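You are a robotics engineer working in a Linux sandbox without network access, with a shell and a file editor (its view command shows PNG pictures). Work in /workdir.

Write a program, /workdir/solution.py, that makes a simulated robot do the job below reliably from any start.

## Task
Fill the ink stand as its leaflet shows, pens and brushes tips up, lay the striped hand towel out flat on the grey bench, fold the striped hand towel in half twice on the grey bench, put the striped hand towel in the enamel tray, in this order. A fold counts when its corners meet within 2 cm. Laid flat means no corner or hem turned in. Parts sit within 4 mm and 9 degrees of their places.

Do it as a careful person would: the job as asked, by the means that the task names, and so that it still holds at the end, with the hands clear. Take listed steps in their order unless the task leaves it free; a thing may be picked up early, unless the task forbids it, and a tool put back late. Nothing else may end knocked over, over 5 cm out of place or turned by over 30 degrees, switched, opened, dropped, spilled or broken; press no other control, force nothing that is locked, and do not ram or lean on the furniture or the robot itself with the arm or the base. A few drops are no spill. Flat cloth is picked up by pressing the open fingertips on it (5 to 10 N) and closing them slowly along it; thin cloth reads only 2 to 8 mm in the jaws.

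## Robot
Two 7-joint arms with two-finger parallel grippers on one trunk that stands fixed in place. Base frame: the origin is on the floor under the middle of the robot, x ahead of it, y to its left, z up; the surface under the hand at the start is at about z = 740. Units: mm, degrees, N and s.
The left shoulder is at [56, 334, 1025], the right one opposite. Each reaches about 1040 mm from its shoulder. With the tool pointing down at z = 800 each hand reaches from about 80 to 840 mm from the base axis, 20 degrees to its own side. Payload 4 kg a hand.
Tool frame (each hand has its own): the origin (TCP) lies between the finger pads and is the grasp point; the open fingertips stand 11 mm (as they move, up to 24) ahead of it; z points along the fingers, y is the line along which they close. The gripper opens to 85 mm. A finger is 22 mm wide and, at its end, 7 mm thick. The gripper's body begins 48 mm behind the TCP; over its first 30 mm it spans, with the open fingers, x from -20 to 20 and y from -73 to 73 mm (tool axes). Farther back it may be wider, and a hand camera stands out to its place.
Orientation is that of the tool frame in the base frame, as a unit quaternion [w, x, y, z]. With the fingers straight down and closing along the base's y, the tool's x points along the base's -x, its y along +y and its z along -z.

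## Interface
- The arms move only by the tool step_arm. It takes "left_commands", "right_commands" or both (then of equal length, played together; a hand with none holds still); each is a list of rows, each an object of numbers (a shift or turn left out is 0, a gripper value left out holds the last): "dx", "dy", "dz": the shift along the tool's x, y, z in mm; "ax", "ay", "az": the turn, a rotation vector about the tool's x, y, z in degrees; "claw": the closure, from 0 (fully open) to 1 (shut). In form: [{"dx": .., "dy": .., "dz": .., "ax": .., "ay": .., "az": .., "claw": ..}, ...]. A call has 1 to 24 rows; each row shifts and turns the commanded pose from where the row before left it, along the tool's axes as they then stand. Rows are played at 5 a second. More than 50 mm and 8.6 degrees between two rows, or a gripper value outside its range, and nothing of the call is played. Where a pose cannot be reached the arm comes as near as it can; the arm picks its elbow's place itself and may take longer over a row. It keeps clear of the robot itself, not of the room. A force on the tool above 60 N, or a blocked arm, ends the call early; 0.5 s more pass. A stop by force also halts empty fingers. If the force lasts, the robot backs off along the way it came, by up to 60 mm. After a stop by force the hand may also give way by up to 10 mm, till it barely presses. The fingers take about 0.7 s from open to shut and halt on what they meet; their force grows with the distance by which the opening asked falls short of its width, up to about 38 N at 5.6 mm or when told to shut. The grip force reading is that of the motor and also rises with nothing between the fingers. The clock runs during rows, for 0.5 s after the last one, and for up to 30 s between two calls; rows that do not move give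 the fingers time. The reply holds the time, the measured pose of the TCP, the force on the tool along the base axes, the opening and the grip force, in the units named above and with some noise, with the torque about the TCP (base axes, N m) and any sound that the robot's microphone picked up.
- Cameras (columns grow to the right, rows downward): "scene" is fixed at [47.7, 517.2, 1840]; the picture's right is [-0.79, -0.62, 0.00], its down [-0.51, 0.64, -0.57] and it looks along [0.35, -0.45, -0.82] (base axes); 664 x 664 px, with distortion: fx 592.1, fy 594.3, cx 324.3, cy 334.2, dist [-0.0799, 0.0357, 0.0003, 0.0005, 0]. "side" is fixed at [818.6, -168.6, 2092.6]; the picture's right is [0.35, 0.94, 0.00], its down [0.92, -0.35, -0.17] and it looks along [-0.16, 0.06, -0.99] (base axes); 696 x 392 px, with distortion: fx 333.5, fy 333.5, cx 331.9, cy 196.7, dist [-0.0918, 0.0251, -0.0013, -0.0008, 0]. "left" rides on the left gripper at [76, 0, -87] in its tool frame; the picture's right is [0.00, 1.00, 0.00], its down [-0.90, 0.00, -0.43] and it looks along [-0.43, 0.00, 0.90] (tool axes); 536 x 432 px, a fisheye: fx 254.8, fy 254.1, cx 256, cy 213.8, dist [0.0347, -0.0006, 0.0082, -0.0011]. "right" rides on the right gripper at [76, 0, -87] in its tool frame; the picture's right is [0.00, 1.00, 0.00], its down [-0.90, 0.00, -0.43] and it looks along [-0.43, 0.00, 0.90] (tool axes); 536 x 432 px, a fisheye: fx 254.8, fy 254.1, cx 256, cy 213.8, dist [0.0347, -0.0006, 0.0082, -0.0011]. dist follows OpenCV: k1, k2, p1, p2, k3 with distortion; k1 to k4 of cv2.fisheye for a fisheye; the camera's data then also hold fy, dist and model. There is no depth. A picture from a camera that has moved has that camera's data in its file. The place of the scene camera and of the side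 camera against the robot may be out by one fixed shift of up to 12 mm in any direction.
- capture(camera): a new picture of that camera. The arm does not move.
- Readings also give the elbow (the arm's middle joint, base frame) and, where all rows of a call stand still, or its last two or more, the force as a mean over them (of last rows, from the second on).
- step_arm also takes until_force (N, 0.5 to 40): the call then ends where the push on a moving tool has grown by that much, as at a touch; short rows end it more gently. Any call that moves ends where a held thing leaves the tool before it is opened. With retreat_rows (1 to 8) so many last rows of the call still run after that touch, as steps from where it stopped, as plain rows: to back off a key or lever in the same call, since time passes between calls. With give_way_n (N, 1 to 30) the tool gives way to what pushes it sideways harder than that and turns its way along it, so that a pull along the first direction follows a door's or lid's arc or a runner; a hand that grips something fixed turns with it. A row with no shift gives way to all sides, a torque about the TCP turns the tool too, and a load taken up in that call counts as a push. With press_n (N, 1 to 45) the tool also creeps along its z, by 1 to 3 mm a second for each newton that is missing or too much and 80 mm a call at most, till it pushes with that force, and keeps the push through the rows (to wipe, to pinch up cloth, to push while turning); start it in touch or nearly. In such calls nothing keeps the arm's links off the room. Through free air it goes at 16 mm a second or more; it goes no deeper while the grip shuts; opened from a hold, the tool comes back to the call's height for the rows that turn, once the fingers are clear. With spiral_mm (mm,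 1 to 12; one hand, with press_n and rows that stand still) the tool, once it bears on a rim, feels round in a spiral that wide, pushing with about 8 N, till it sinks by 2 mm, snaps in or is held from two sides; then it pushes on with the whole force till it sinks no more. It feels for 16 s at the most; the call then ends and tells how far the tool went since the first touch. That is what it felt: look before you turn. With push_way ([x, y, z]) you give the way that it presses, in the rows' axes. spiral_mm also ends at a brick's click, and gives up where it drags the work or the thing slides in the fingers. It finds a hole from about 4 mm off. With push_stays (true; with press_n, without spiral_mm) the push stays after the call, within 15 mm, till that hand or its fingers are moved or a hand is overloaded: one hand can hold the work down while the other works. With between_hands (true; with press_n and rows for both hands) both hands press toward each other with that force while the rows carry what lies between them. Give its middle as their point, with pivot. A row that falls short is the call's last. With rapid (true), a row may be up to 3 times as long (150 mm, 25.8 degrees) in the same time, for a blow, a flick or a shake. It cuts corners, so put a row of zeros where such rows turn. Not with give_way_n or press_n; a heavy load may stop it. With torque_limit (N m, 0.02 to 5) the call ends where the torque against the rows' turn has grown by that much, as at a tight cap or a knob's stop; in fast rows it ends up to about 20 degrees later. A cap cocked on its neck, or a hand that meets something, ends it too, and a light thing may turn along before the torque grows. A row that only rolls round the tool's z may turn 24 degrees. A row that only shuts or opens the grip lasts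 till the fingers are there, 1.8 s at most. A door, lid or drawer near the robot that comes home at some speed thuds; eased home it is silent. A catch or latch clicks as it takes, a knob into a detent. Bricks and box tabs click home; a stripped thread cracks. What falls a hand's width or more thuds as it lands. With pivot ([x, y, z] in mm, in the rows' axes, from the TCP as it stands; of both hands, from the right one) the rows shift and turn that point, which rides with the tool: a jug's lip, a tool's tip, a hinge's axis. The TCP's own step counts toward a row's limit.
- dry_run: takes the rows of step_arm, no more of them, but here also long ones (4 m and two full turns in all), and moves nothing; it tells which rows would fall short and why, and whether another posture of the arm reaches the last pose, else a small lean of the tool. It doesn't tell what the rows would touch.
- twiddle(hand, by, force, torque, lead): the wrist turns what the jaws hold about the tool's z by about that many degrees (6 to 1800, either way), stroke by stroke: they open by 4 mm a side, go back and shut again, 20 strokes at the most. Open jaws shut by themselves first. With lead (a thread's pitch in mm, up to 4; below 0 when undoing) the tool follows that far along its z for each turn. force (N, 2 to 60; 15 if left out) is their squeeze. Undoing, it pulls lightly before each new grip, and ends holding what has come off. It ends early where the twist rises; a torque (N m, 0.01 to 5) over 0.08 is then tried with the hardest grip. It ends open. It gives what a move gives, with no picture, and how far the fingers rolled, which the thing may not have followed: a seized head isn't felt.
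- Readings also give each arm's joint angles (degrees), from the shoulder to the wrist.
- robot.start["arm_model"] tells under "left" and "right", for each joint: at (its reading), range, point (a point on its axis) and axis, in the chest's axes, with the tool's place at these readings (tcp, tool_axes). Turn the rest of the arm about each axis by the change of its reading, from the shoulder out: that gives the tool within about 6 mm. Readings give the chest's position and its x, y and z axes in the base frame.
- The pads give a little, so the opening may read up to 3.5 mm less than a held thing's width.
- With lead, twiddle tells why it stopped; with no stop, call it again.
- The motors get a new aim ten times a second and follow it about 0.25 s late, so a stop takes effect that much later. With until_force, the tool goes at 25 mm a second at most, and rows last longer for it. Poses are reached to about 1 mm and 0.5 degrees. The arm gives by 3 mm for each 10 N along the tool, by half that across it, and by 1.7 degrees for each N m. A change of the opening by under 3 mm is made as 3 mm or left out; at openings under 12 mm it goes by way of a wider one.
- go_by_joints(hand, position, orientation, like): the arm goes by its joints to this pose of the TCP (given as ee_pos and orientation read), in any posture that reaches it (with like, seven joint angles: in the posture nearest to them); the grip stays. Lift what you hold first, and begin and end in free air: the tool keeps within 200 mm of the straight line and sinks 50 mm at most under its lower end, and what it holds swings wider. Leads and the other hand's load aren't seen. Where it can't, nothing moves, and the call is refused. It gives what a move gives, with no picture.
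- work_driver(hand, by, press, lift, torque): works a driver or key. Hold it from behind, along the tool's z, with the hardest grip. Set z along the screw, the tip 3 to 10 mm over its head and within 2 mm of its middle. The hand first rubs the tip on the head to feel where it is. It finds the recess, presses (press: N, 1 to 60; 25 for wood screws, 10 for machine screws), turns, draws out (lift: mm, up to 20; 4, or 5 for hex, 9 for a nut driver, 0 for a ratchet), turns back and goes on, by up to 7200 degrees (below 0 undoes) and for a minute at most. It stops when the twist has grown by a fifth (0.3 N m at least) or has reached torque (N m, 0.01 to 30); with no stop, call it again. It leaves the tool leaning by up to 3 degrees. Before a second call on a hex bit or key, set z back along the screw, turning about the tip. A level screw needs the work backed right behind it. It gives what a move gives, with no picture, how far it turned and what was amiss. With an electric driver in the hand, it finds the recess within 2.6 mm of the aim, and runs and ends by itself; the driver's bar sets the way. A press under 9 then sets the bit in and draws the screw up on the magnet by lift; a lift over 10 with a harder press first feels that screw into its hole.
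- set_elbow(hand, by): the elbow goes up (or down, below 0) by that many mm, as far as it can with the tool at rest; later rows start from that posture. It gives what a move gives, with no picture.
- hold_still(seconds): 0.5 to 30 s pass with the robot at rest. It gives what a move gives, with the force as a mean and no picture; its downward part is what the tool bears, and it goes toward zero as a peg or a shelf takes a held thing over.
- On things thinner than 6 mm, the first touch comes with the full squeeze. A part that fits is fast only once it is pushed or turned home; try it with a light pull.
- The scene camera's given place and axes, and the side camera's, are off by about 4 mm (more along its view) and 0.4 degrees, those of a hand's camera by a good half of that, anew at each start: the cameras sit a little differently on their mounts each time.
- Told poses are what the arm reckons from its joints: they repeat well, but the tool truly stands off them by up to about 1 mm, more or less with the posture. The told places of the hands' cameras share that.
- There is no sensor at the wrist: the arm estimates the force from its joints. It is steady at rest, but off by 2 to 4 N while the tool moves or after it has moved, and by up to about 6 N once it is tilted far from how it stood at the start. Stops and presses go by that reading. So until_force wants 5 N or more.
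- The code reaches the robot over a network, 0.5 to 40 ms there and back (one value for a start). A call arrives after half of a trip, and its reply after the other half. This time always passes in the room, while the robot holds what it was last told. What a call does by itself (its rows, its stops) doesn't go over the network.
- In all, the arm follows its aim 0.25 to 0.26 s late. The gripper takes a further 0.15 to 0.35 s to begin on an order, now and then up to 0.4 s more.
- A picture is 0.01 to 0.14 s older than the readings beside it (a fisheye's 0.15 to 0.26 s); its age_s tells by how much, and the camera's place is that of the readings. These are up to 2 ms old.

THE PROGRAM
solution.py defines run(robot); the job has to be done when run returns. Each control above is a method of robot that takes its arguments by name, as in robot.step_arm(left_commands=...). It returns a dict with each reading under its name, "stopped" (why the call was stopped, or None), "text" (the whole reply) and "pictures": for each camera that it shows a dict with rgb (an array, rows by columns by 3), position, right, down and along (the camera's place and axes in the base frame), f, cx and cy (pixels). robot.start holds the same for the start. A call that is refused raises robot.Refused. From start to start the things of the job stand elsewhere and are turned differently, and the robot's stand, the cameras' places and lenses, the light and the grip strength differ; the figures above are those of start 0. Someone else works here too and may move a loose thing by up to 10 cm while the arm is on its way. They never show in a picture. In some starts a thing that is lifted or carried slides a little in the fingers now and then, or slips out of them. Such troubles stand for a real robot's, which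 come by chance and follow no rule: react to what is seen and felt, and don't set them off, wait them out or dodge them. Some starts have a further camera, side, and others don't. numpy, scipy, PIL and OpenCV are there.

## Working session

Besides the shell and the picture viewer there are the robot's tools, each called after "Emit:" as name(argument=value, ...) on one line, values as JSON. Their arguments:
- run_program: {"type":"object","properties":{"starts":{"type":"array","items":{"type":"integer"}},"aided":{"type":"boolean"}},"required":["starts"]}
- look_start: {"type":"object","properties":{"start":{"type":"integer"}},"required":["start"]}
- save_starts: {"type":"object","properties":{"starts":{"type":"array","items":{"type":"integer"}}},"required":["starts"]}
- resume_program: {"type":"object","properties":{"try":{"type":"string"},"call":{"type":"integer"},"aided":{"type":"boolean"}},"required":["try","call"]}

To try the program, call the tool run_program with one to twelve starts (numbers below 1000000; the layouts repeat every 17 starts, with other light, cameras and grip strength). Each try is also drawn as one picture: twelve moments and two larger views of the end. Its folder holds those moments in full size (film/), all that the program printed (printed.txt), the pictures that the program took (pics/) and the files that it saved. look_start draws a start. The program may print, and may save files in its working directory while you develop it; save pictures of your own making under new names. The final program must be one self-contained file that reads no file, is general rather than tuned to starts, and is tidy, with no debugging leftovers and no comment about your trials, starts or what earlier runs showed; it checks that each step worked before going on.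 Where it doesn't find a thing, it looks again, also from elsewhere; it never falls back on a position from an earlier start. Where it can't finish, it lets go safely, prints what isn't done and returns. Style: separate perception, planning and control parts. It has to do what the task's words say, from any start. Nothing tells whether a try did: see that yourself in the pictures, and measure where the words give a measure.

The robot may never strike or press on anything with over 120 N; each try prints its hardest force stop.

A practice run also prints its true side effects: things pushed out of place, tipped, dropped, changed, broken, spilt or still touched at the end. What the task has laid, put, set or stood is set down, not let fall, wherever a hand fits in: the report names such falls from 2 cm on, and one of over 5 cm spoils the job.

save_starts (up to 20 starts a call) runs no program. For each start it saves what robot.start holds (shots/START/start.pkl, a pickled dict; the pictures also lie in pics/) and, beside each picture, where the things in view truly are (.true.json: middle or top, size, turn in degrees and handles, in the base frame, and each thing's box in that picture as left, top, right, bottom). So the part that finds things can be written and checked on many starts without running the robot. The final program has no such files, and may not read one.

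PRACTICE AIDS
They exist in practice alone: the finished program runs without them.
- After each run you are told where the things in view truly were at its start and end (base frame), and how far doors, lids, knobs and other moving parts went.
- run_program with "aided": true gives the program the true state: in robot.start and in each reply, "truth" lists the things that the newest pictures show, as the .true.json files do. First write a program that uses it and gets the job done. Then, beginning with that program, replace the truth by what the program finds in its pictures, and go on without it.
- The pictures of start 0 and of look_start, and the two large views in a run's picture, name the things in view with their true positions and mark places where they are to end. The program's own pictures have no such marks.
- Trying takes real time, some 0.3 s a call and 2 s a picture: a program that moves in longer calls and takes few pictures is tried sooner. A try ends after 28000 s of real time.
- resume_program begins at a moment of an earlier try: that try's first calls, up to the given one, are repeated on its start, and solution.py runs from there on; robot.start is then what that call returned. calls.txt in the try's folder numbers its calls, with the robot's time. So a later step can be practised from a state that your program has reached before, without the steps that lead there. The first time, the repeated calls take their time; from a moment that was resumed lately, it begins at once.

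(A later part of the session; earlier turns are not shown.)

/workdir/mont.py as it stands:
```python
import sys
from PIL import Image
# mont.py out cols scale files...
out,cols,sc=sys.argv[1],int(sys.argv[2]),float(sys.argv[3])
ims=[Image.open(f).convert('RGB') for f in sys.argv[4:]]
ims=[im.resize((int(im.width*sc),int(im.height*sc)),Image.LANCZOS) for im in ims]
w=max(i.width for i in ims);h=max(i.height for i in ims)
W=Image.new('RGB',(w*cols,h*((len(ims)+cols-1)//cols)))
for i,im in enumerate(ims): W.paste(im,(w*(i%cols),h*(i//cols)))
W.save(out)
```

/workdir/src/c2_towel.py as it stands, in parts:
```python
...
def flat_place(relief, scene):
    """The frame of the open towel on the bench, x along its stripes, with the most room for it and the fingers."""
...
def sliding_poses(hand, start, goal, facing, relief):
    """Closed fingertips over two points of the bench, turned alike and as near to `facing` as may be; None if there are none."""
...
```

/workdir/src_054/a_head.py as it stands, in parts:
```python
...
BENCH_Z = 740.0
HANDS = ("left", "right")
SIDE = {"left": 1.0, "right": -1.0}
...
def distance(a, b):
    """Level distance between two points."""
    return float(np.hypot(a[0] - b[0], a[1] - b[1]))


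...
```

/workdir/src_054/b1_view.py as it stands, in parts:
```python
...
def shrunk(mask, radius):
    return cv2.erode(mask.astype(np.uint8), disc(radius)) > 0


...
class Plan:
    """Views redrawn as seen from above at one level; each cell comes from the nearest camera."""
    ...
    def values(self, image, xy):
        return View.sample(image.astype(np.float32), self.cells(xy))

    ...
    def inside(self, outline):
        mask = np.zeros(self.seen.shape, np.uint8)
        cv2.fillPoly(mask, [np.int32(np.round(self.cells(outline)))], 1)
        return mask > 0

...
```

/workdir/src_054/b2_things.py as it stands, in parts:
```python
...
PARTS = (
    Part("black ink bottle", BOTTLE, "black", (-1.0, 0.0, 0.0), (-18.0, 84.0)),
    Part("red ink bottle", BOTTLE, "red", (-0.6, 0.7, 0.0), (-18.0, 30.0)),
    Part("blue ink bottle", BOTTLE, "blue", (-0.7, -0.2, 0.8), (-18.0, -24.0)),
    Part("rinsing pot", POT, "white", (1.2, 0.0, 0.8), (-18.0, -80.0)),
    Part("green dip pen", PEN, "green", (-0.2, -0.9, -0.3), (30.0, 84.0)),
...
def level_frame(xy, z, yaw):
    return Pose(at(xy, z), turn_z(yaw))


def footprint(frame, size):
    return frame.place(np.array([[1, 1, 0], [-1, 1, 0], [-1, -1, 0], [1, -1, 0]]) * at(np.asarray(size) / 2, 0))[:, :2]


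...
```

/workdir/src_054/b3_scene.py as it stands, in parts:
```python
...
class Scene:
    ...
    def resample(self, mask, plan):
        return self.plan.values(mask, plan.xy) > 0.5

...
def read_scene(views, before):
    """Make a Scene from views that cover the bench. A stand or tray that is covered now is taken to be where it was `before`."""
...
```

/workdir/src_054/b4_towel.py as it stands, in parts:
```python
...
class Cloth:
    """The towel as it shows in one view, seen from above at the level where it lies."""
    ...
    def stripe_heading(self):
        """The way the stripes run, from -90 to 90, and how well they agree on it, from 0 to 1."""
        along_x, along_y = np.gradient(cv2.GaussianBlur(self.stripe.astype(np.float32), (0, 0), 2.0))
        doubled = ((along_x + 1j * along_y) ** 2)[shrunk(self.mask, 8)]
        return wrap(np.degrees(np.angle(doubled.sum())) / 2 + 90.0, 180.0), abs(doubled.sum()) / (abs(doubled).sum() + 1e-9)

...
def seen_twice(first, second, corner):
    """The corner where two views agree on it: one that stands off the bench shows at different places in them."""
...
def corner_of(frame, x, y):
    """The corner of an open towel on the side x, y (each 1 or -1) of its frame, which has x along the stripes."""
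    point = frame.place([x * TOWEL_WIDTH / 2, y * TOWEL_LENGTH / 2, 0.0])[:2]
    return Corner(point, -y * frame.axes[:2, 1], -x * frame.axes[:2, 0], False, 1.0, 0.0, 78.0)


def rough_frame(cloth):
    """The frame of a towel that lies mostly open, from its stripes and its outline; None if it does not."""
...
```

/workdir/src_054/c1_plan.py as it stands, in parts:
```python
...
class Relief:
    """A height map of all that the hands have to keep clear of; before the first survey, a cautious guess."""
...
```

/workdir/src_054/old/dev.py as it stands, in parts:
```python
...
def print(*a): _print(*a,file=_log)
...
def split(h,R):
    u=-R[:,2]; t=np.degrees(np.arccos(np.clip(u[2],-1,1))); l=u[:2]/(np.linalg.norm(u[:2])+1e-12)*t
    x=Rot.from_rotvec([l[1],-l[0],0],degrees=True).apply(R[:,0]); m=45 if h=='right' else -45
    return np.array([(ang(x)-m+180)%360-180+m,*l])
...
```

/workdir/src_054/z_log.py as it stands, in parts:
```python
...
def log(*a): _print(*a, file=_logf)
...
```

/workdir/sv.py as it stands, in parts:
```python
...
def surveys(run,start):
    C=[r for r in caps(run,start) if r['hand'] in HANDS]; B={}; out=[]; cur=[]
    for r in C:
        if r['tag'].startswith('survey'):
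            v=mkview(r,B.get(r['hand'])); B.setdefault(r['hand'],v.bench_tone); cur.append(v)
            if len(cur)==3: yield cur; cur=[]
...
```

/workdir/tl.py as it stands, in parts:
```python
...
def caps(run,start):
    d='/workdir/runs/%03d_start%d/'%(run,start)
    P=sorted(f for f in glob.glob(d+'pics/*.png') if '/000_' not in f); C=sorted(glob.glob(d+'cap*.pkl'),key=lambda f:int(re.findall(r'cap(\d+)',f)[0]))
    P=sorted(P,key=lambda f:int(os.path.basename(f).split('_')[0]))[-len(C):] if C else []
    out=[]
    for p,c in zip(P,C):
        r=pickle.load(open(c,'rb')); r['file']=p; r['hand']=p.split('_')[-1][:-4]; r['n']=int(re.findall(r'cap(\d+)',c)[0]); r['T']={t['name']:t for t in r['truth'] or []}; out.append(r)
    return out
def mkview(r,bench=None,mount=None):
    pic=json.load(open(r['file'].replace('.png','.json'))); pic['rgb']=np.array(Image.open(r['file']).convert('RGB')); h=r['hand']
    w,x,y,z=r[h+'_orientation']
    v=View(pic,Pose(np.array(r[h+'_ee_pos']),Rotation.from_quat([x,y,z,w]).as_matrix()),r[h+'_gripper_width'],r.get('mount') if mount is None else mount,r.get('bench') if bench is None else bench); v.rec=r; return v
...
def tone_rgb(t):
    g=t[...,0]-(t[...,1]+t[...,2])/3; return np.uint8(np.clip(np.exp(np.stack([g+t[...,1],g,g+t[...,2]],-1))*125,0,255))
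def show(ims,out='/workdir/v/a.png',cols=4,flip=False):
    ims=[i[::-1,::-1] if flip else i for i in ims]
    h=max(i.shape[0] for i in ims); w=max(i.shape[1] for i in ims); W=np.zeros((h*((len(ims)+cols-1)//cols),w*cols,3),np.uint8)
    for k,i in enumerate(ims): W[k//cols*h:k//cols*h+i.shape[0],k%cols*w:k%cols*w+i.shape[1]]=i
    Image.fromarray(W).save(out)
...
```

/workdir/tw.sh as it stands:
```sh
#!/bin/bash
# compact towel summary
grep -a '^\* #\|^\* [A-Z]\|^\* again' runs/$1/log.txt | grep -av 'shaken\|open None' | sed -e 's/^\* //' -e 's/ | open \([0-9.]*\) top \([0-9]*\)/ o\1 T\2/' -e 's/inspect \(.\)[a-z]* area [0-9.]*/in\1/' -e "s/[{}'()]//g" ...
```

```bash
cd /workdir; cat sv.py tl.py; cat src/b3_scene.py
```

```text
# evaluate the surveys of recorded runs: python3 sv.py RUN [RUN..]
from tl import *
def surveys(run,start):
    C=[r for r in caps(run,start) if r['hand'] in HANDS]; B={}; out=[]; cur=[]
    for r in C:
        if r['tag'].startswith('survey'):
            v=mkview(r,B.get(r['hand'])); B.setdefault(r['hand'],v.bench_tone); cur.append(v)
            if len(cur)==3: yield cur; cur=[]
def truth(V):
    T={}
    for v in V: T.update(v.rec['T'])
    return T
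if __name__=='__main__':
  for run in map(int,sys.argv[1:]):
    for d in sorted(glob.glob('runs/%03d_start*'%run)):
        st=int(d.split('start')[1]); S=None; line=[]
        for k,V in enumerate(surveys(run,st)):
            if k>3: break
            try: S=read_scene(V,S)
            except Exception as e: line.append('CRASH %s'%e); continue
            T=truth(V); bad=[]
            for p in PARTS:
                t=T.get(p.name)
                if not t: bad.append(p.colour+':unseen'); continue
                if 'ink stand' in T and distance(t['centre'],T['ink stand']['centre'])<100 and t['tilt']<5 and t['centre'][2]>768: continue
                ds=[distance(s,t['centre']) for s in S.spots[p]]; ok=[i for i,x in enumerate(ds) if x<(45 if p.shape is PEN else 30)]
                if not ok: bad.append(p.colour+':MISS')
                elif ok[0]: bad.append(p.colour+':#%d'%ok[0])
            for n,x in (('stand',S.stand),('tray',S.tray),('board',S.board),('towel',S.towel),('leaflet',S.leaflet)):
                if x is None: bad.append('no '+n)
            line.append('[%d %s]'%(V[0].rec['n'],' '.join(bad)))
        print(run,st,st%17,*line,flush=True)
import glob,pickle,json,os,sys,re
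from PIL import Image
for _f in ['a_head']+sorted(os.path.basename(f)[:-3] for f in glob.glob('/workdir/src/[bc][0-9]*.py')): exec(compile(open('/workdir/src/%s.py'%_f).read(),_f,'exec'))
np.set_printoptions(precision=2,suppress=True,linewidth=220)
def caps(run,start):
    d='/workdir/runs/%03d_start%d/'%(run,start)
    P=sorted(f for f in glob.glob(d+'pics/*.png') if '/000_' not in f); C=sorted(glob.glob(d+'cap*.pkl'),key=lambda f:int(re.findall(r'cap(\d+)',f)[0]))
    P=sorted(P,key=lambda f:int(os.path.basename(f).split('_')[0]))[-len(C):] if C else []
    out=[]
    for p,c in zip(P,C):
        r=pickle.load(open(c,'rb')); r['file']=p; r['hand']=p.split('_')[-1][:-4]; r['n']=int(re.findall(r'cap(\d+)',c)[0]); r['T']={t['name']:t for t in r['truth'] or []}; out.append(r)
    return out
def mkview(r,bench=None,mount=None):
    pic=json.load(open(r['file'].replace('.png','.json'))); pic['rgb']=np.array(Image.open(r['file']).convert('RGB')); h=r['hand']
    w,x,y,z=r[h+'_orientation']
    v=View(pic,Pose(np.array(r[h+'_ee_pos']),Rotation.from_quat([x,y,z,w]).as_matrix()),r[h+'_gripper_width'],r.get('mount') if mount is None else mount,r.get('bench') if bench is None else bench); v.rec=r; return v
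def views(run,start,want=None):
    B={}; out=[]
    for r in caps(run,start):
        if r['hand'] not in HANDS: continue
        if want and r['hand'] in B and not want(r): continue
        v=mkview(r,B.get(r['hand'])); B.setdefault(r['hand'],v.bench_tone)
        if not want or want(r): out.append(v)
    return out
def tone_rgb(t):
    g=t[...,0]-(t[...,1]+t[...,2])/3; return np.uint8(np.clip(np.exp(np.stack([g+t[...,1],g,g+t[...,2]],-1))*125,0,255))
def show(ims,out='/workdir/v/a.png',cols=4,flip=False):
    ims=[i[::-1,::-1] if flip else i for i in ims]
    h=max(i.shape[0] for i in ims); w=max(i.shape[1] for i in ims); W=np.zeros((h*((len(ims)+cols-1)//cols),w*cols,3),np.uint8)
    for k,i in enumerate(ims): W[k//cols*h:k//cols*h+i.shape[0],k%cols*w:k%cols*w+i.shape[1]]=i
    Image.fromarray(W).save(out)
S13=[0,1,2,3,4,7,8,10,12,13,14,16]
def rawview(png,opening=85.0):
    pic=json.load(open(png.replace('.png','.json'))); pic['rgb']=np.array(Image.open(png).convert('RGB'))
    C=np.array([pic['right'],pic['down'],pic['along']]).T; M=np.array([[0,1,0],[-.9026,0,-.4305],[-.4305,0,.9026]]).T; R=C@M.T
    return View(pic,Pose(np.array(pic['position'])-R@CAMERA_MOUNT,R),opening)
def draw(C,corners,truth=None,size=None):
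    im=np.ascontiguousarray(tone_rgb(C.plan.tones)); P=C.plan; q=lambda p:tuple(int(round(a)) for a in P.cells(p))
    for p in C.outline()[::2]: im[q(p)[1],q(p)[0]]=(255,255,0)
    for c in corners:
        col=(255,0,0) if c.striped else (0,200,0)
        cv2.line(im,q(c.point),q(c.point+c.long*40),col,2); cv2.line(im,q(c.point),q(c.point+c.short*20),col,2)
    if truth is not None:
        for i,p in enumerate(truth): cv2.circle(im,q(C.view.on_level(C.view.project(np.array(p)),P.z)),4,[(255,0,0),(0,160,0),(255,0,255),(0,0,0)][i],1)
    im=np.ascontiguousarray(im[::-1,::-1]); H,W=im.shape[:2]
    for c in corners: u,v=q(c.point); cv2.putText(im,'%d h%d'%(c.score*100,c.height),(W-u+5,H-v-5),0,0.45,(255,255,0),1)
    return im
@dataclass
class Scene:
    """What is known of the bench: from a survey, and from closer looks since."""
    plan: Plan
    bench: np.ndarray
    bare: np.ndarray
    front: float
    leaflet: Pose
    behind: np.ndarray
    stand: Pose
    board: Pose
    board_size: np.ndarray
    tray: Pose
    towel: np.ndarray = None
    spots: dict = field(default_factory=dict)
    seated: set = field(default_factory=set)

    def resample(self, mask, plan):
        return self.plan.values(mask, plan.xy) > 0.5

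    def furniture(self, plan, tray=True):
        """Mask in another plan of all that cannot be the towel on the bench."""
        mask = ~self.resample(self.bench & ~self.behind, plan)
        if self.board is not None:
            mask |= plan.inside(footprint(self.board, self.board_size + 4.0)) & ~coloured(plan, "stripe") & (plan.tones[..., 2] < -0.15)
        if tray and self.tray is not None:
            mask |= plan.inside(footprint(self.tray, TRAY_SIZE + 14.0))
        return mask

    def floor_under(self, xy):
        for frame, size, z in ((self.stand, STAND_SIZE, STAND_TOP), (self.board, self.board_size, BOARD_TOP), (self.tray, TRAY_SIZE, TRAY_FLOOR)):
            if frame is not None and (np.abs(frame.local(at(xy, 0.0))[:2]) < size / 2).all():
                return z
        return BENCH_Z

    def towel_middle(self):
        return None if self.towel is None else self.plan.xy[self.towel].mean(0)

    def towel_seen(self, cloth):
        """Where the towel lay before, the bench is bare now."""
        if self.towel is not None:
            self.bare |= grown(self.towel, 8) & self.bench
        mask = cloth.plan.values(cloth.mask, self.plan.xy) > 0.5
        self.towel = mask if mask.any() else None

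    def towel_moved(self, place):
        """Till it is seen again, the towel is taken to lie about a place."""
        if self.towel is not None:
            self.bare |= grown(self.towel, 8) & self.bench
        self.towel = self.plan.inside(footprint(place, (200.0, 260.0)))

    def seat_of(self, part, turned=0.0):
        return level_frame(self.stand.place(at(part.seat, 0.0)), SEAT_Z, self.stand.yaw + turned)


SURVEY_LOW, SURVEY_HIGH = (150.0, -860.0), (1000.0, 580.0)


def find_bench(plan, before):
    """The mask of the bench's top and the x of its front edge, which things may hide in part."""
    grey = opened(closed(coloured(plan, "bench"), 2), 6)
    bench = hull_of(blobs(grey, 1)[0]) if before is None else grown(before.bench, 4)
    columns = (grey & bench).any(0) & (np.abs(plan.xy[0, :, 1] - plan.xy[bench][:, 1].mean()) < 450.0)
    front = float(np.percentile(plan.xy[(grey & bench)[:, columns].argmax(0), 0, 0], 30))
    return (bench if before is None else before.bench) & (plan.xy[..., 0] >= front), front


def read_scene(views, before):
    """Make a Scene from views that cover the bench. A stand or tray that is covered now is taken to be where it was `before`."""
    plan = Plan(views, SURVEY_LOW, SURVEY_HIGH, BENCH_Z + 20.0, 2.0)
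    ground = Plan(views, SURVEY_LOW, SURVEY_HIGH, BENCH_Z, 2.0)
    bench, front = find_bench(ground, before)
    leaflet, behind = find_leaflet(plan)
    board, board_size = find_board(plan)
    shaded = (np.abs(plan.tones[..., 1:]) < 0.06).all(-1) & (plan.tones[..., 0] < 0.15) & (plan.tones[..., 0] > -0.4)
    scene = Scene(plan, bench, closed(shaded & plan.seen, 3) & bench, front, leaflet, behind, find_stand(plan, behind),
                  board, board_size, find_tray(plan, behind | ~grown(bench, 20)))
    if before is not None:
        scene.stand, scene.tray, scene.seated = scene.stand or before.stand, scene.tray or before.tray, before.seated
    scene.towel = find_towel(plan, scene.furniture(plan))
    for part in PARTS:
        if part not in scene.seated:
            scene.spots[part] = loose_spots(part, views, scene, SURVEY_LOW, SURVEY_HIGH)
    return scene


def loose_spots(part, views, scene, low, high):
    """Places on the bench where a part may be; those on the stand or the towel come last."""
    spots = part_spots(part, views, low, high, lambda plan: ~scene.resample(shrunk(scene.bench, 5) & ~scene.behind, plan))
    inner = shrunk(scene.towel, 8) if scene.towel is not None else np.zeros_like(scene.bench)

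    def doubt(spot):
        return (scene.floor_under(spot) == STAND_TOP) + float(scene.plan.values(inner, spot))

    return sorted(spots, key=doubt)


def shows_seated(view, scene, part):
    """Whether the part shows where its seat would put it."""
    seat = scene.seat_of(part)
    if part.shape is POT:
        found = fit_pot([view], seat.point[:2], (SEAT_Z,))
        return found is not None and distance(found.point, seat.point) < 5.0
    points = np.outer(np.arange(60.0, 101.0, 4.0), UP) if part.shape is PEN else ring_points(6.0, BOTTLE.height)
    pixels = view.project(seat.place(points))
    light, red, blue = view.sample(view.tones, pixels).T
    if part.colour == "black":
        return bool(np.mean((np.abs(red - 0.03) < 0.1) & (light < 0.0)) > 0.7)
    return bool(view.sample(grown(coloured(view, part.colour), 1).astype(np.float32), pixels).mean() > 0.6)
```

```bash
cd /workdir; cat > k15.py <<'EOF'
from sv import *
def scene_at(run,st,n):
    S=None
    for V in surveys(run,st):
        if V[0].rec['n']>n: break
        if S is not None and V[0].rec['n']>100: S.seated=set(PARTS)
        S=read_scene(V,S)
    S.seated=set(PARTS); return S
def cloth_at(run,st,n,S,middle=None):
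    C=caps(run,st); i=[r['n'] for r in C].index(n); vs=[mkview(r) for r in C[i-1:i+1]]
    if middle is None: middle=vs[1].camera.point[:2]+[0,-20]
    cl=[Cloth(v,S,middle) for v in vs]
    corners=[seen_twice(a,b,c) for a,b in zip(cl,cl[::-1]) for c in a.corners()]; corners.sort(key=lambda c:-c.score)
    corners=[c for i,c in enumerate(corners) if all(distance(c.point,o.point)>15 for o in corners[:i])]
    return cl[-1],corners
if __name__=='__main__':
    S=scene_at(49,56,411); R=Relief(S,towel=False); P=flat_place(R,S); print(S.front,P.point,P.yaw)
    for n in (411,438,499,508):
        cl,co=cloth_at(49,56,n,S); yaw,ag=cl.stripe_heading(); print(n,cl.area/354/256,yaw,ag,cl.at_edge,rough_frame(cl))
    fr=level_frame((254.4,-116.7),BENCH_Z,-2.4)
    for h in HANDS:
        a,b=[corner_of(e,1,SIDE[h]).inside(48.,45.) for e in (fr,P)]; print(h,a,b,sliding_poses(h,a,b,0.,R) is not None)
    im=np.uint8(np.clip((R.heights-740)*3,0,255))[:150,100:350][::-1,::-1]; cv2.imwrite('v/a.jpg',cv2.resize(im,None,fx=3,fy=3,interpolation=0))
EOF
python3 k15.py
```

```text
196.0 [ 385.   -115.19  740.  ] -9.999999999999998
411 0.5755208333333334 0.12426758 0.9947704 True None
438 0.5764918785310734 -1.308136 0.9945584 True None
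499 0.7096023128531074 -3.106018 0.9946781 True Pose(point=array([ 260.87, -115.22,  740.  ]), axes=array([[ 1.  ,  0.05,  0.  ],
       [-0.05,  1.  , -0.  ],
       [-0.  ,  0.  ,  1.  ]]))
508 0.795021186440678 -3.1021118 0.99388933 True Pose(point=array([ 257.14, -181.09,  740.  ]), axes=array([[ 1.  ,  0.05,  0.  ],
       [-0.05,  1.  , -0.  ],
       [-0.  ,  0.  ,  1.  ]]))
left [342.73   8.71] [489.14  -2.56] False
right [ 331.93 -249.06] [ 444.34 -256.64] True
```

View /workdir/v/a.jpg

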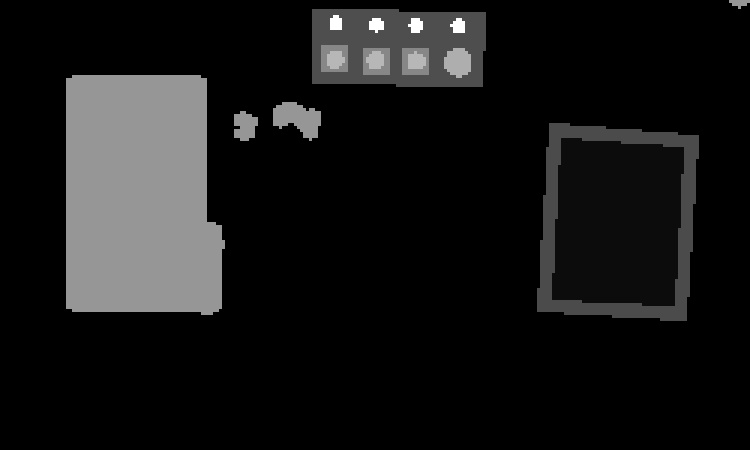

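```bash
cd /workdir; cat > k16.py <<'EOF'
from k15 import *
ims=[]
for st in (51,53,54,55,56,57,59,60,61,64,65,80):
    n=[int(l.split()[1][1:]) for l in open('runs/049_start%d/log.txt'%st,errors='ignore') if 'inspect right' in l][0]
    S=scene_at(49,st,n); R=Relief(S,towel=False); P=flat_place(R,S)
    pl=Plan([], (150,-520),(720,260),BENCH_Z,2.0)
    im=tone_rgb(np.dstack([S.plan.values(S.plan.tones[...,k],pl.xy) for k in range(3)])); h=R.plan.values(R.heights,pl.xy)
    e=(h>741)&~shrunk(h>741,1); im[e]=(255,0,0)
    if S.towel is not None: t=S.resample(S.towel,pl); im[t&~shrunk(t,1)]=(0,255,0)
    f=pl.inside(footprint(P,(256,354))); im[f&~shrunk(f,1)]=(255,255,0)
    ims.append(im); print(st,S.board is not None,P.point,P.yaw)
show(ims,'v/a.png',4,True)
EOF
python3 k16.py; grep -n "def find_towel" -A14 src/b2_things.py;  grep -n "def find_board" -A14 src/b2_things.py
```

```text
51 True [393.   -28.71 740.  ] 0.0
53 True [ 357. -104.  740.] 2.0
54 True [ 348.   -116.58  740.  ] 2.0
55 True [404.   -98.75 740.  ] -2.0
56 False [ 385.   -115.19  740.  ] -9.999999999999998
57 True [367.   -82.02 740.  ] -4.0
59 True [ 446.  -105.1  740. ] 0.0
60 True [ 390.   -190.69  740.  ] -4.0
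61 True [ 343.   -115.49  740.  ] 0.0
64 True [ 352.  -144.2  740. ] 0.0
65 True [ 350.   -100.15  740.  ] 0.0
80 True [ 388.   -147.19  740.  ] 0.0
224:def find_towel(plan, hidden):
225-    """The mask of the towel: the cream and blue patch that has the most stripes."""
226-    stripes = coloured(plan, "stripe") & ~hidden
227-    cloth = (coloured(plan, "cream") | stripes | coloured(plan, "white")) & ~hidden
228-    pieces = blobs(opened(closed(cloth, 4 / plan.cell), 4 / plan.cell), 3000 / plan.cell ** 2)
229-    best = max(pieces, key=lambda piece: (piece & stripes).sum(), default=None)
230-    if best is None or plan.area(best & stripes) < 200:
231-        return None
232-    return ndimage.binary_fill_holes(best)
233-
234-
235-def whiteness(tones):
236-    return tones[..., 0] - np.maximum(0.0, tones[..., 1] - 0.1) - np.maximum(0.0, -tones[..., 2] - 0.07)
237-
238-
206:def find_board(plan):
207-    for piece in blobs(closed(opened(coloured(plan, "wood"), 5 / plan.cell), 25 / plan.cell), 25000 / plan.cell ** 2):
208-        middle, angle, length, width = plan.rectangle(piece)
209-        return level_frame(middle, BOARD_TOP, angle), np.array([length, width])
210-    return None, None
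211-
212-
213-def find_tray(plan, hidden=None):
214-    """The tray's rim, from its broad white floor."""
215-    white = coloured(plan, "white") if hidden is None else coloured(plan, "white") & ~hidden
216-    white = closed(white, 10 / plan.cell) & ~grown(coloured(plan, "stripe"), 6 / plan.cell)
217-    for piece in blobs(opened(white, 28 / plan.cell), 22000 / plan.cell ** 2):
218-        middle, angle, length, width = plan.rectangle(piece)
219-        if 205 < length < 275 and 160 < width < 225:
220-            return level_frame(middle, TRAY_TOP, angle)
```

View /workdir/v/a.png

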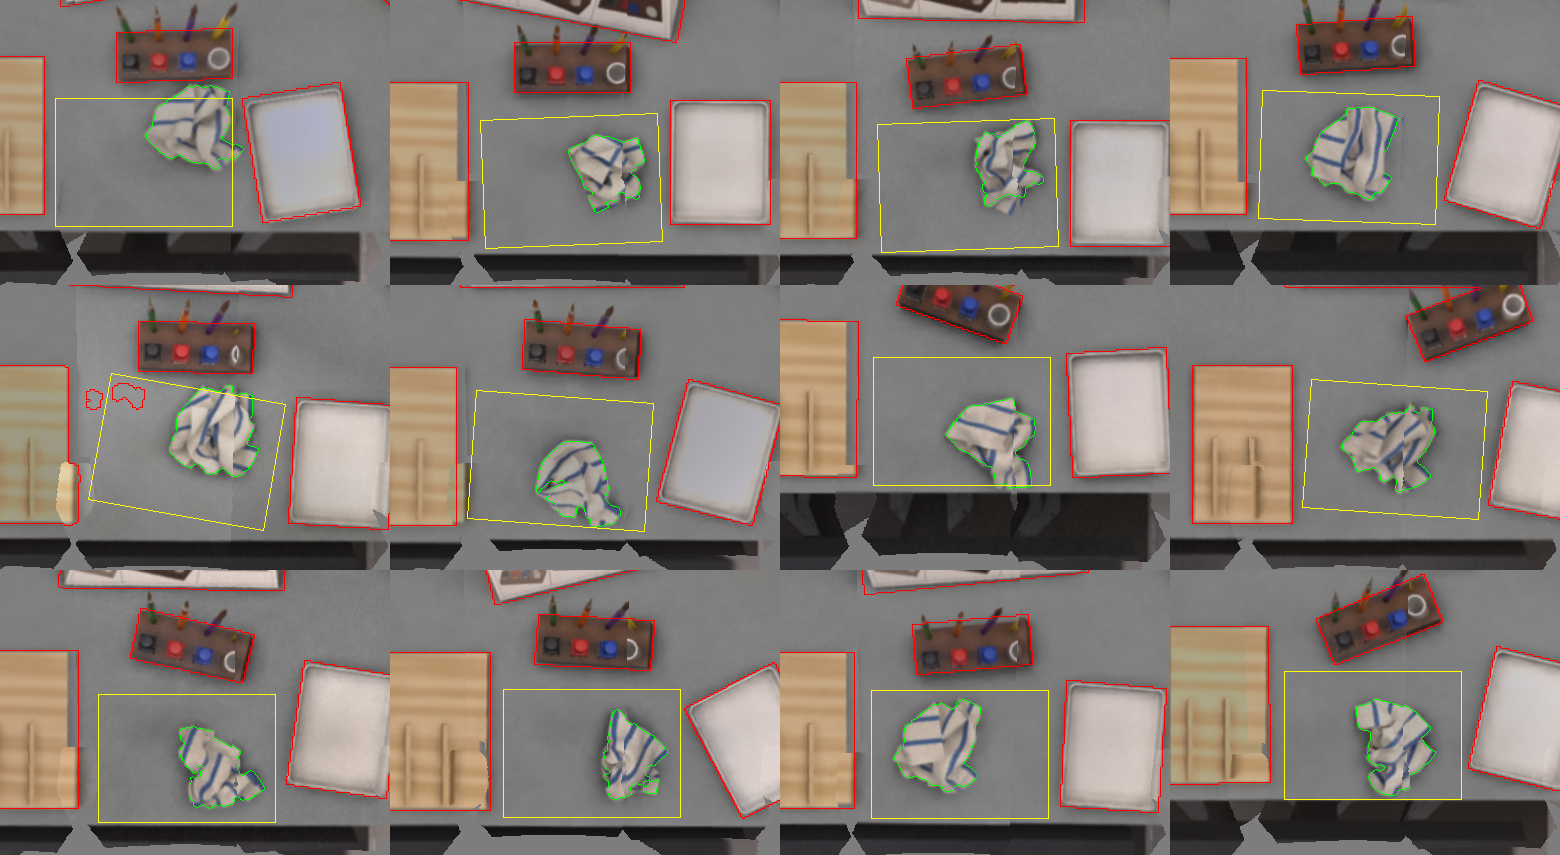

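```bash
cd /workdir; for s in 61 64 59 53; do echo == $s; W=125 ./tw.sh 049_start$s | sed -n '/STAND DONE/,/fold plan/p' | grep -av 'trail . True\|DONE' | sed -e 's/ z \[.*//' -e 's/ f78//g' -e 's/, 78.0//g'; done
```

```text
== 61
#445 t656 inr S0.87 h5 f50 c0:2 S0.56 h23 f46 X o0.2 T56
#452 t675 took right: 6.0, 50.0, 1.0 r->c3:24
#465 t703 inr C0.96 h3 c1:3 C0.85 h2 X S0.56 h15 f24 X o0.34 T50
#473 t722 took left: 2.4, -1.0, right: 3.2, 24.0, -1.0 l->c2:30 r->c3:8
#476 t728 stretched 247
#490 t757 inr C0.65 h3 f18 c1:4 C0.52 h13 f64 X o0.49 T56
#498 t773 took right: 2.4, 18.0, -1.0 r->c1:25
#510 t802 inl S0.95 h21 X o0.49 T88
#516 t819 took left: 2.7 l->c3:10
#519 t826 stretched 427
#530 t845 inl C0.93 h5 c2:3 o0.49 T59
#540 t861 inr C0.91 h0 f68 c2:2 C0.76 h2 f44 X o0.47 T41
#546 t881 took right: 2.4, 68.0, -1.0 r->c2:21
#555 t902 inl S0.98 h32 f36 X S0.71 h19 f36 c0:0 o0.3 T77
#561 t916 took left: 10.9 l->c0:13
#564 t923 stretched 417
#575 t942 inl C0.79 h13 c1:11 S0.71 h5 f54 c3:8 S0.59 h35 f58 c0:18 o0.38 T51
#581 t962 took left: 2.7, 54.0, -1.0 l->c3:20
#584 t968 stretched 297
#589 t978 trail l False [22, 19, 43]
#599 t994 inl C0.63 h18 c1:6 o0.32 T50
LIMIT
== 64
#415 t585 inr S0.99 h0 f44 X C0.62 h0 f30 c1:4 S0.61 h35 f46 X o0.2 T77
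#422 t601 took right: 5.9, 44.0, -1.0 r->c3:7
#434 t626 inr C0.97 h2 c1:3 S0.57 h28 f28 X o0.43 T38
#440 t647 took right: 2.4, -1.0 r->c1:19
#450 t670 inl S0.71 h10 X S0.67 h8 f54 X o0.44 T79
#455 t682 took left: 1.9, 54.0, -1.0 l->c0:31
#458 t689 stretched 334
#463 t699 trail l False [61, 76, 91]
#473 t717 inl C0.99 h0 c2:3 S0.60 h3 c3:8 o0.69 T49
#478 t729 took left: 1.9, -1.0 l->c3:11
#481 t736 stretched 426
#492 t756 inl C0.99 h0 c2:3 S0.95 h5 f32 X S0.62 h5 f40 c3:14 o0.45 T50
#502 t772 inr S0.95 h17 f30 X C0.94 h18 f38 X C0.93 h3 f34 c2:2 S0.69 h5 f42 c3:12 o0.37 T42
#509 t791 took left: 2.7, 42.0, -1.0, right: 2.4, 34.0, -1.0 l->c3:2 r->c1:22
#512 t799 stretched 404
#525 t828 inr C0.99 h7 c2:4 S0.86 h20 f70 X C0.59 h18 f28 c3:12 o0.48 T47
#530 t840 took right: 2.4, 1.0 r->c2:17
#539 t862 inl S0.93 h8 X S0.92 h16 X C0.67 h13 f40 c1:5 o0.37 T77
#545 t884 took left: 2.7, -1.0 l->c0:9
#548 t890 stretched 345
#553 t900 trail l False [26, 34, 57]
#563 t917 inl C0.95 h0 c1:2 S0.90 h8 f50 X S0.58 h15 f40 X o0.49 T47
#569 t935 took left: 7.3, 50.0, 1.0 l->c3:18
#572 t941 stretched 337
#577 t950 trail l False [51, 69, 90]
#587 t967 inl C0.97 h0 c1:4 S0.62 h7 c0:10 o0.67 T48
#592 t978 took left: 0.0, 1.0 l->c0:8
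#600 t988 inl C0.96 h0 c1:3 S0.55 h0 f54 c0:9 S0.52 h0 f20 X o0.67 T48
LIMIT
== 59
#279 t448 inr S0.97 h0 f54 c0:1 o0.24 T52
#285 t468 took right: 2.5, 54.0, 1.0 r->c0:20
#294 t490 inl C0.91 h0 c1:4 o0.38 T79
#301 t511 took left: 2.5, 1.0 l->c1:10
#304 t517 stretched 336
#314 t534 released x [-6 -3 200 177] o0.79 T8
#321 t543 inr C0.98 h3 c2:3 S0.87 h8 c3:4 S0.53 h13 c0:10 o0.8 T8
#321 t543 open [356.4 -101. ] -3.4 ++ +- 0.6 diag 0
#327 t557 slid diag 7 x [28 26 281 278] o0.99 T7
#334 t566 inr C0.99 h0 c2:2 S0.93 h5 c3:5 S0.88 h3 c0:4 C0.86 h2 c1:3 o0.99 T7
#334 t566 open [449. -107.6] 0.2 ++ +- -+ -- 0.7 diag 7
#340 t578 slid diag 0 x [28 23 280 279] o1.0 T8
#347 t587 inr C0.97 h2 c2:2 S0.94 h8 c3:6 S0.86 h3 c0:4 C0.85 h2 c1:3 o1.0 T8
#347 t587 open [448.1 -106.1] 0.2 ++ +- -+ -- -0.6 diag 0
#347 t587 fold plan [0.0, 0.0] 40.0 [479. -105.1] 0.0 24.1
== 53
#330 t474 inr S0.94 h0 f58 c0:2 o0.19 T65
#336 t485 took right: 3.6, 58.0, 1.0 r->c0:25
#347 t510 inl C0.74 h3 f18 c2:2 o0.26 T105
#353 t529 took left: 0.0, 18.0, 1.0 l->c2:37
#361 t540 inl C0.70 h0 f18 c2:3 o0.27 T106
#366 t553 took left: 0.0, 18.0, 1.0 l->c2:45
#374 t564 inl C0.76 h0 f22 c2:3 o0.27 T103
#379 t577 took left: 1.7 l->c2:10
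#382 t584 stretched 337
#387 t594 trail l False [19, 35, 52]
#397 t610 inl o0.28 T71
#402 t627 took left: 2.0 l->c2:66
#405 t634 stretched 278
#410 t643 trail l False [23, 34, 65]
#424 t668 inr C0.94 h3 c2:3 o0.39 T58
#429 t681 took right: 2.5, 1.0 r->c2:21
#439 t703 inl S0.94 h8 f40 X o0.53 T78
#444 t715 took left: 3.1, 40.0, -1.0 l->c0:17
#447 t722 stretched 413
#458 t742 inl C0.93 h5 c1:5 o0.53 T48
#464 t761 took left: 2.5 l->c3:9
#467 t767 stretched 329
#477 t783 released x [181 185 -13 -9] o0.75 T9
#484 t793 inr S0.99 h0 c0:2 C0.97 h5 c1:2 C0.52 h3 c2:10 o0.76 T9
#484 t793 open [254.5 -102.4] 0.8 ++ +- 2.6 diag 19
#490 t805 slid diag 13 x [283 291 35 35] o0.99 T12
#497 t814 inr S0.97 h0 c0:2 C0.97 h0 c1:2 C0.96 h3 c2:3 S0.59 h11 c3:6 o0.99 T12
#497 t814 open [359.1 -105.2] 1.3 ++ +- -+ -- 1.7 diag 13
#503 t826 slid diag -1 x [279 295 39 32] o1.0 T13
#510 t836 inr S0.98 h0 c0:2 C0.96 h3 c1:2 C0.95 h5 c2:3 S0.53 h11 f64 c3:8 o1.0 T13
#510 t836 open [360.7 -105. ] 1.4 ++ +- -+ -- -1.1 diag -1
#510 t836 fold plan [0.0, 0.0] 40.0 [381. -104.] 0.0 24.1
```

```bash
cd /workdir; a=runs/049_start64; b=runs/049_start61; c=runs/049_start53; python3 mont.py v/a.jpg 4 0.88 $a/i450.jpg $a/i473.jpg $a/i492.jpg $a/i539.jpg $a/i563.jpg $a/i587.jpg $b/i510.jpg $b/i530.jpg $b/i555.jpg $b/i575.jpg $c/i347.jpg $c/i439.jpg
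```

```text
(no output)
```

View /workdir/v/a.jpg

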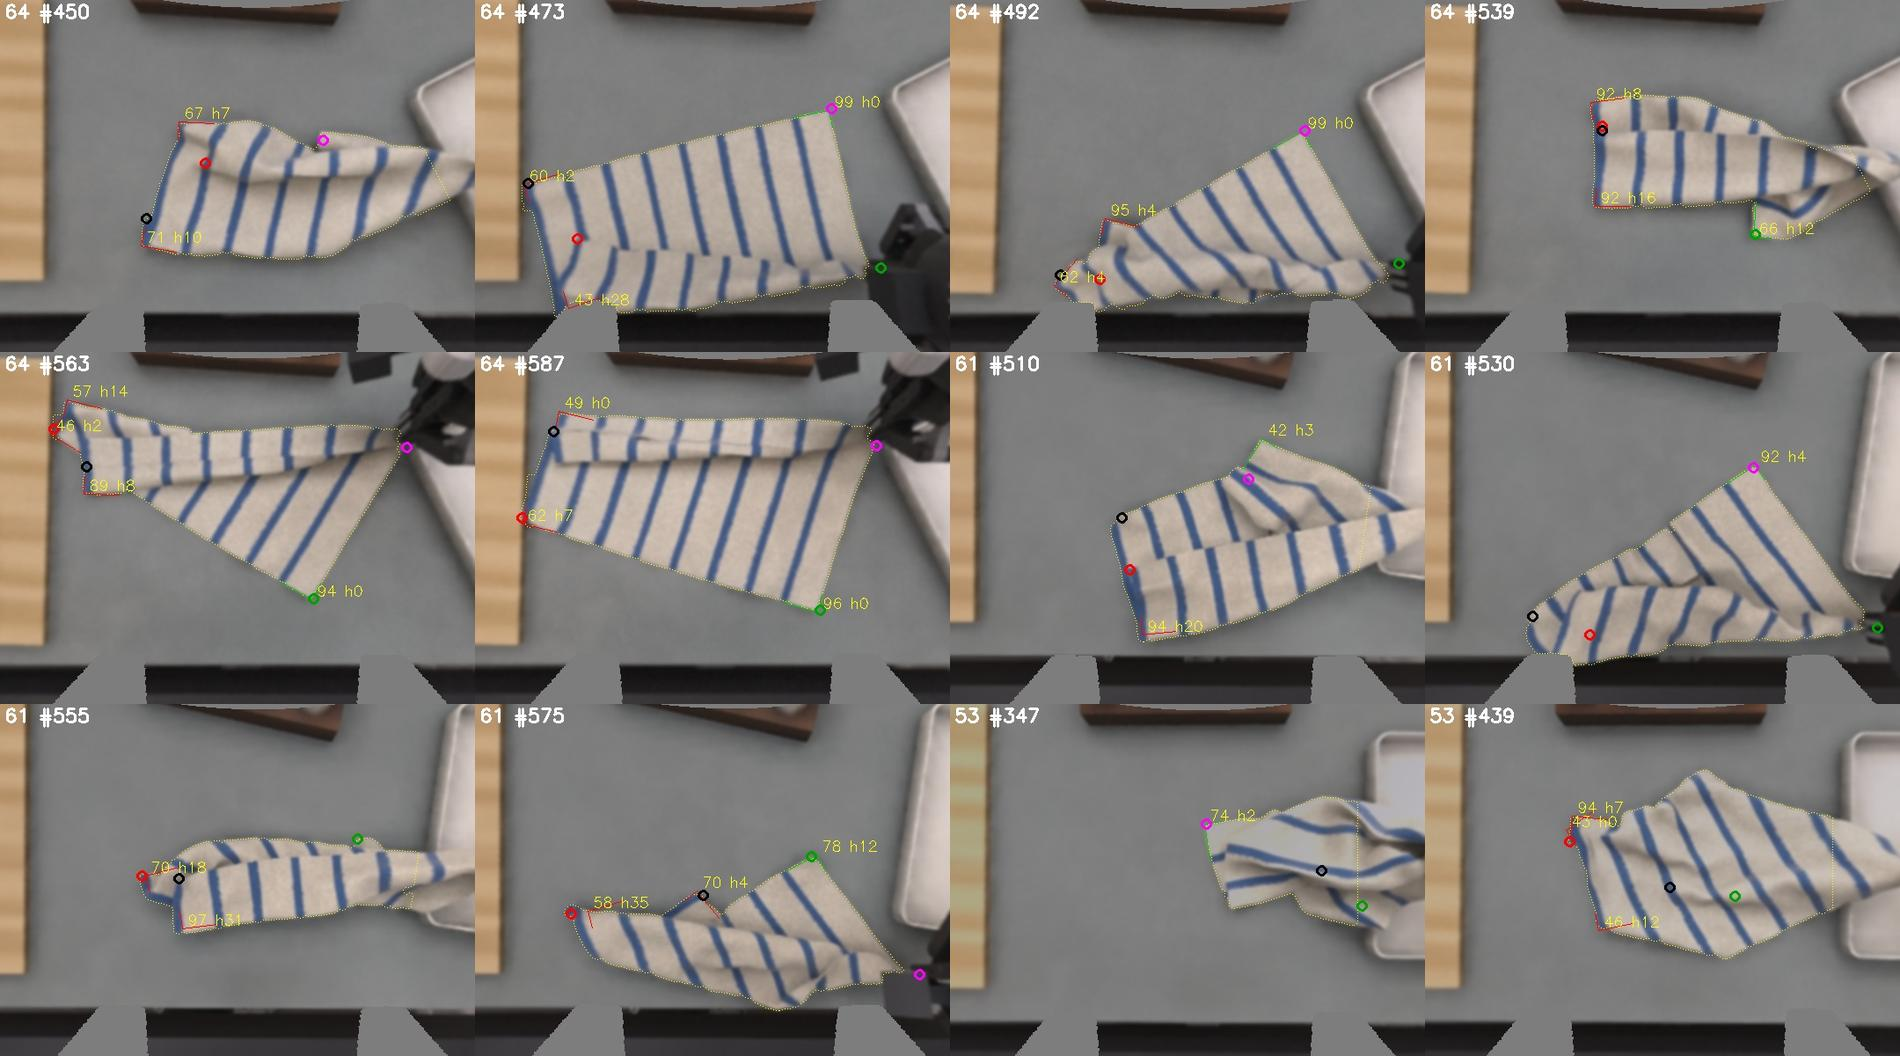

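```bash
cd /workdir; cat > k17.py <<'EOF'
import glob,re
LONG={0:1,1:0,2:3,3:2}; SHORT={0:3,3:0,1:2,2:1}
for d in sorted(glob.glob('runs/04[0-9]_start*')):
    L=[l for l in open(d+'/log.txt',errors='ignore') if l.startswith('* #')]; R=Lf=None; span=None; rw=lw=None
    for i,l in enumerate(L):
        if ' took ' in l:
            m=re.search(r'r->c(\d):(\d+)',l); 
            if m: R=(int(m[1]),int(m[2]))
            m=re.search(r'l->c(\d):(\d+)',l)
            if m: Lf=(int(m[1]),int(m[2])); lw=re.search(r"'left': \(([\d.]+)",l)[1]
            span=None
        elif 'stretched' in l: span=float(re.search(r'stretched ([\d.]+)',l)[1])
        elif 'inspect' in l and span and span>363 and R:
            f={int(c):(s,h) for s,h,c in re.findall(r'[SC]([\d.]+) h(\d+) f\d+ c(\d):',l)}
            nxt=[re.sub(r'.*(stretched \d+|released|False|[lr]->c\d:\d+).*\n',r'\1',x) for x in L[i+1:i+7] if re.search('stretched|released|trail.*False|took',x)][:3]
            print(d[5:],'R',R,'L',Lf,lw,int(span),'long',f.get(LONG[R[0]]),'short',f.get(SHORT[R[0]]),nxt); span=None
EOF
python3 k17.py
```

```text
046_start19 R (2, 20) L (0, 17) 3.2 409 long None short None ['l->c0:19', 'stretched 425', 'l->c0:21']
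046_start19 R (2, 20) L (0, 19) 2.3 425 long None short None ['l->c0:21', 'stretched 406', 'r->c0:8']
046_start19 R (2, 20) L (0, 21) 2.3 406 long None short None ['r->c0:8', 'r->c2:8']
046_start19 R (2, 19) L (0, 36) 1.7 426 long None short None ['l->c3:36']
046_start24 R (3, 9) L (1, 20) 5.2 387 long ('0.94', '0') short ('0.94', '0') ['l->c1:52', 'l->c2:51']
046_start26 R (1, 19) L (3, 14) 2.4 407 long ('0.86', '0') short ('0.65', '5') ['l->c3:19', 'stretched 383', 'l->c0:19']
046_start26 R (1, 19) L (3, 19) 3.3 383 long ('0.88', '0') short ('0.81', '0') ['l->c0:19', 'stretched 330', 'released']
049_start51 R (0, 14) L (2, 33) 2.3 378 long ('0.95', '3') short None ['l->c1:19', 'stretched 330', 'released']
049_start53 R (2, 21) L (0, 17) 3.1 413 long None short ('0.93', '5') ['l->c3:9', 'stretched 329', 'released']
049_start54 R (1, 20) L (3, 52) 3.2 377 long ('1.00', '0') short ('0.99', '3') ['l->c0:27', 'stretched 314', 'released']
049_start55 R (3, 18) L (1, 20) 2.5 394 long None short ('0.98', '0') ['r->c0:10', 'l->c1:20', 'stretched 333']
049_start56 R (3, 32) L (1, 21) 2.9 389 long ('0.99', '0') short ('0.98', '8') ['l->c2:19', 'stretched 316', 'released']
049_start56 R (2, 22) L (0, 14) 6.0 381 long ('0.98', '0') short ('0.84', '3') ['l->c3:16', 'stretched 326', 'released']
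049_start57 R (0, 15) L (2, 40) 2.4 368 long ('0.86', '5') short ('0.76', '40') ['l->c1:17', 'stretched 319', 'released']
049_start59 R (3, 75) L (1, 4) 10.1 387 long ('1.00', '0') short ('0.72', '0') ['l->c2:8', 'stretched 359', 'False']
049_start60 R (0, 13) L (2, 22) 2.4 425 long ('0.62', '2') short ('0.88', '0') ['l->c1:23', 'stretched 326', 'released']
049_start60 R (1, 20) L (3, 14) 2.9 407 long ('0.80', '10') short ('0.88', '0') ['l->c0:19', 'stretched 333', 'released']
049_start61 R (1, 25) L (3, 10) 2.7 427 long None short ('0.93', '5') ['r->c2:21', 'l->c0:13', 'stretched 417']
049_start61 R (2, 21) L (0, 13) 10.9 417 long ('0.71', '5') short ('0.79', '13') ['l->c3:20', 'stretched 297', 'False']
049_start64 R (1, 19) L (3, 11) 1.9 426 long None short ('0.99', '0') ['r->c1:22', 'stretched 404']
049_start64 R (1, 22) L (3, 2) 2.7 404 long None short ('0.99', '7') ['r->c2:17', 'l->c0:9', 'stretched 345']
```

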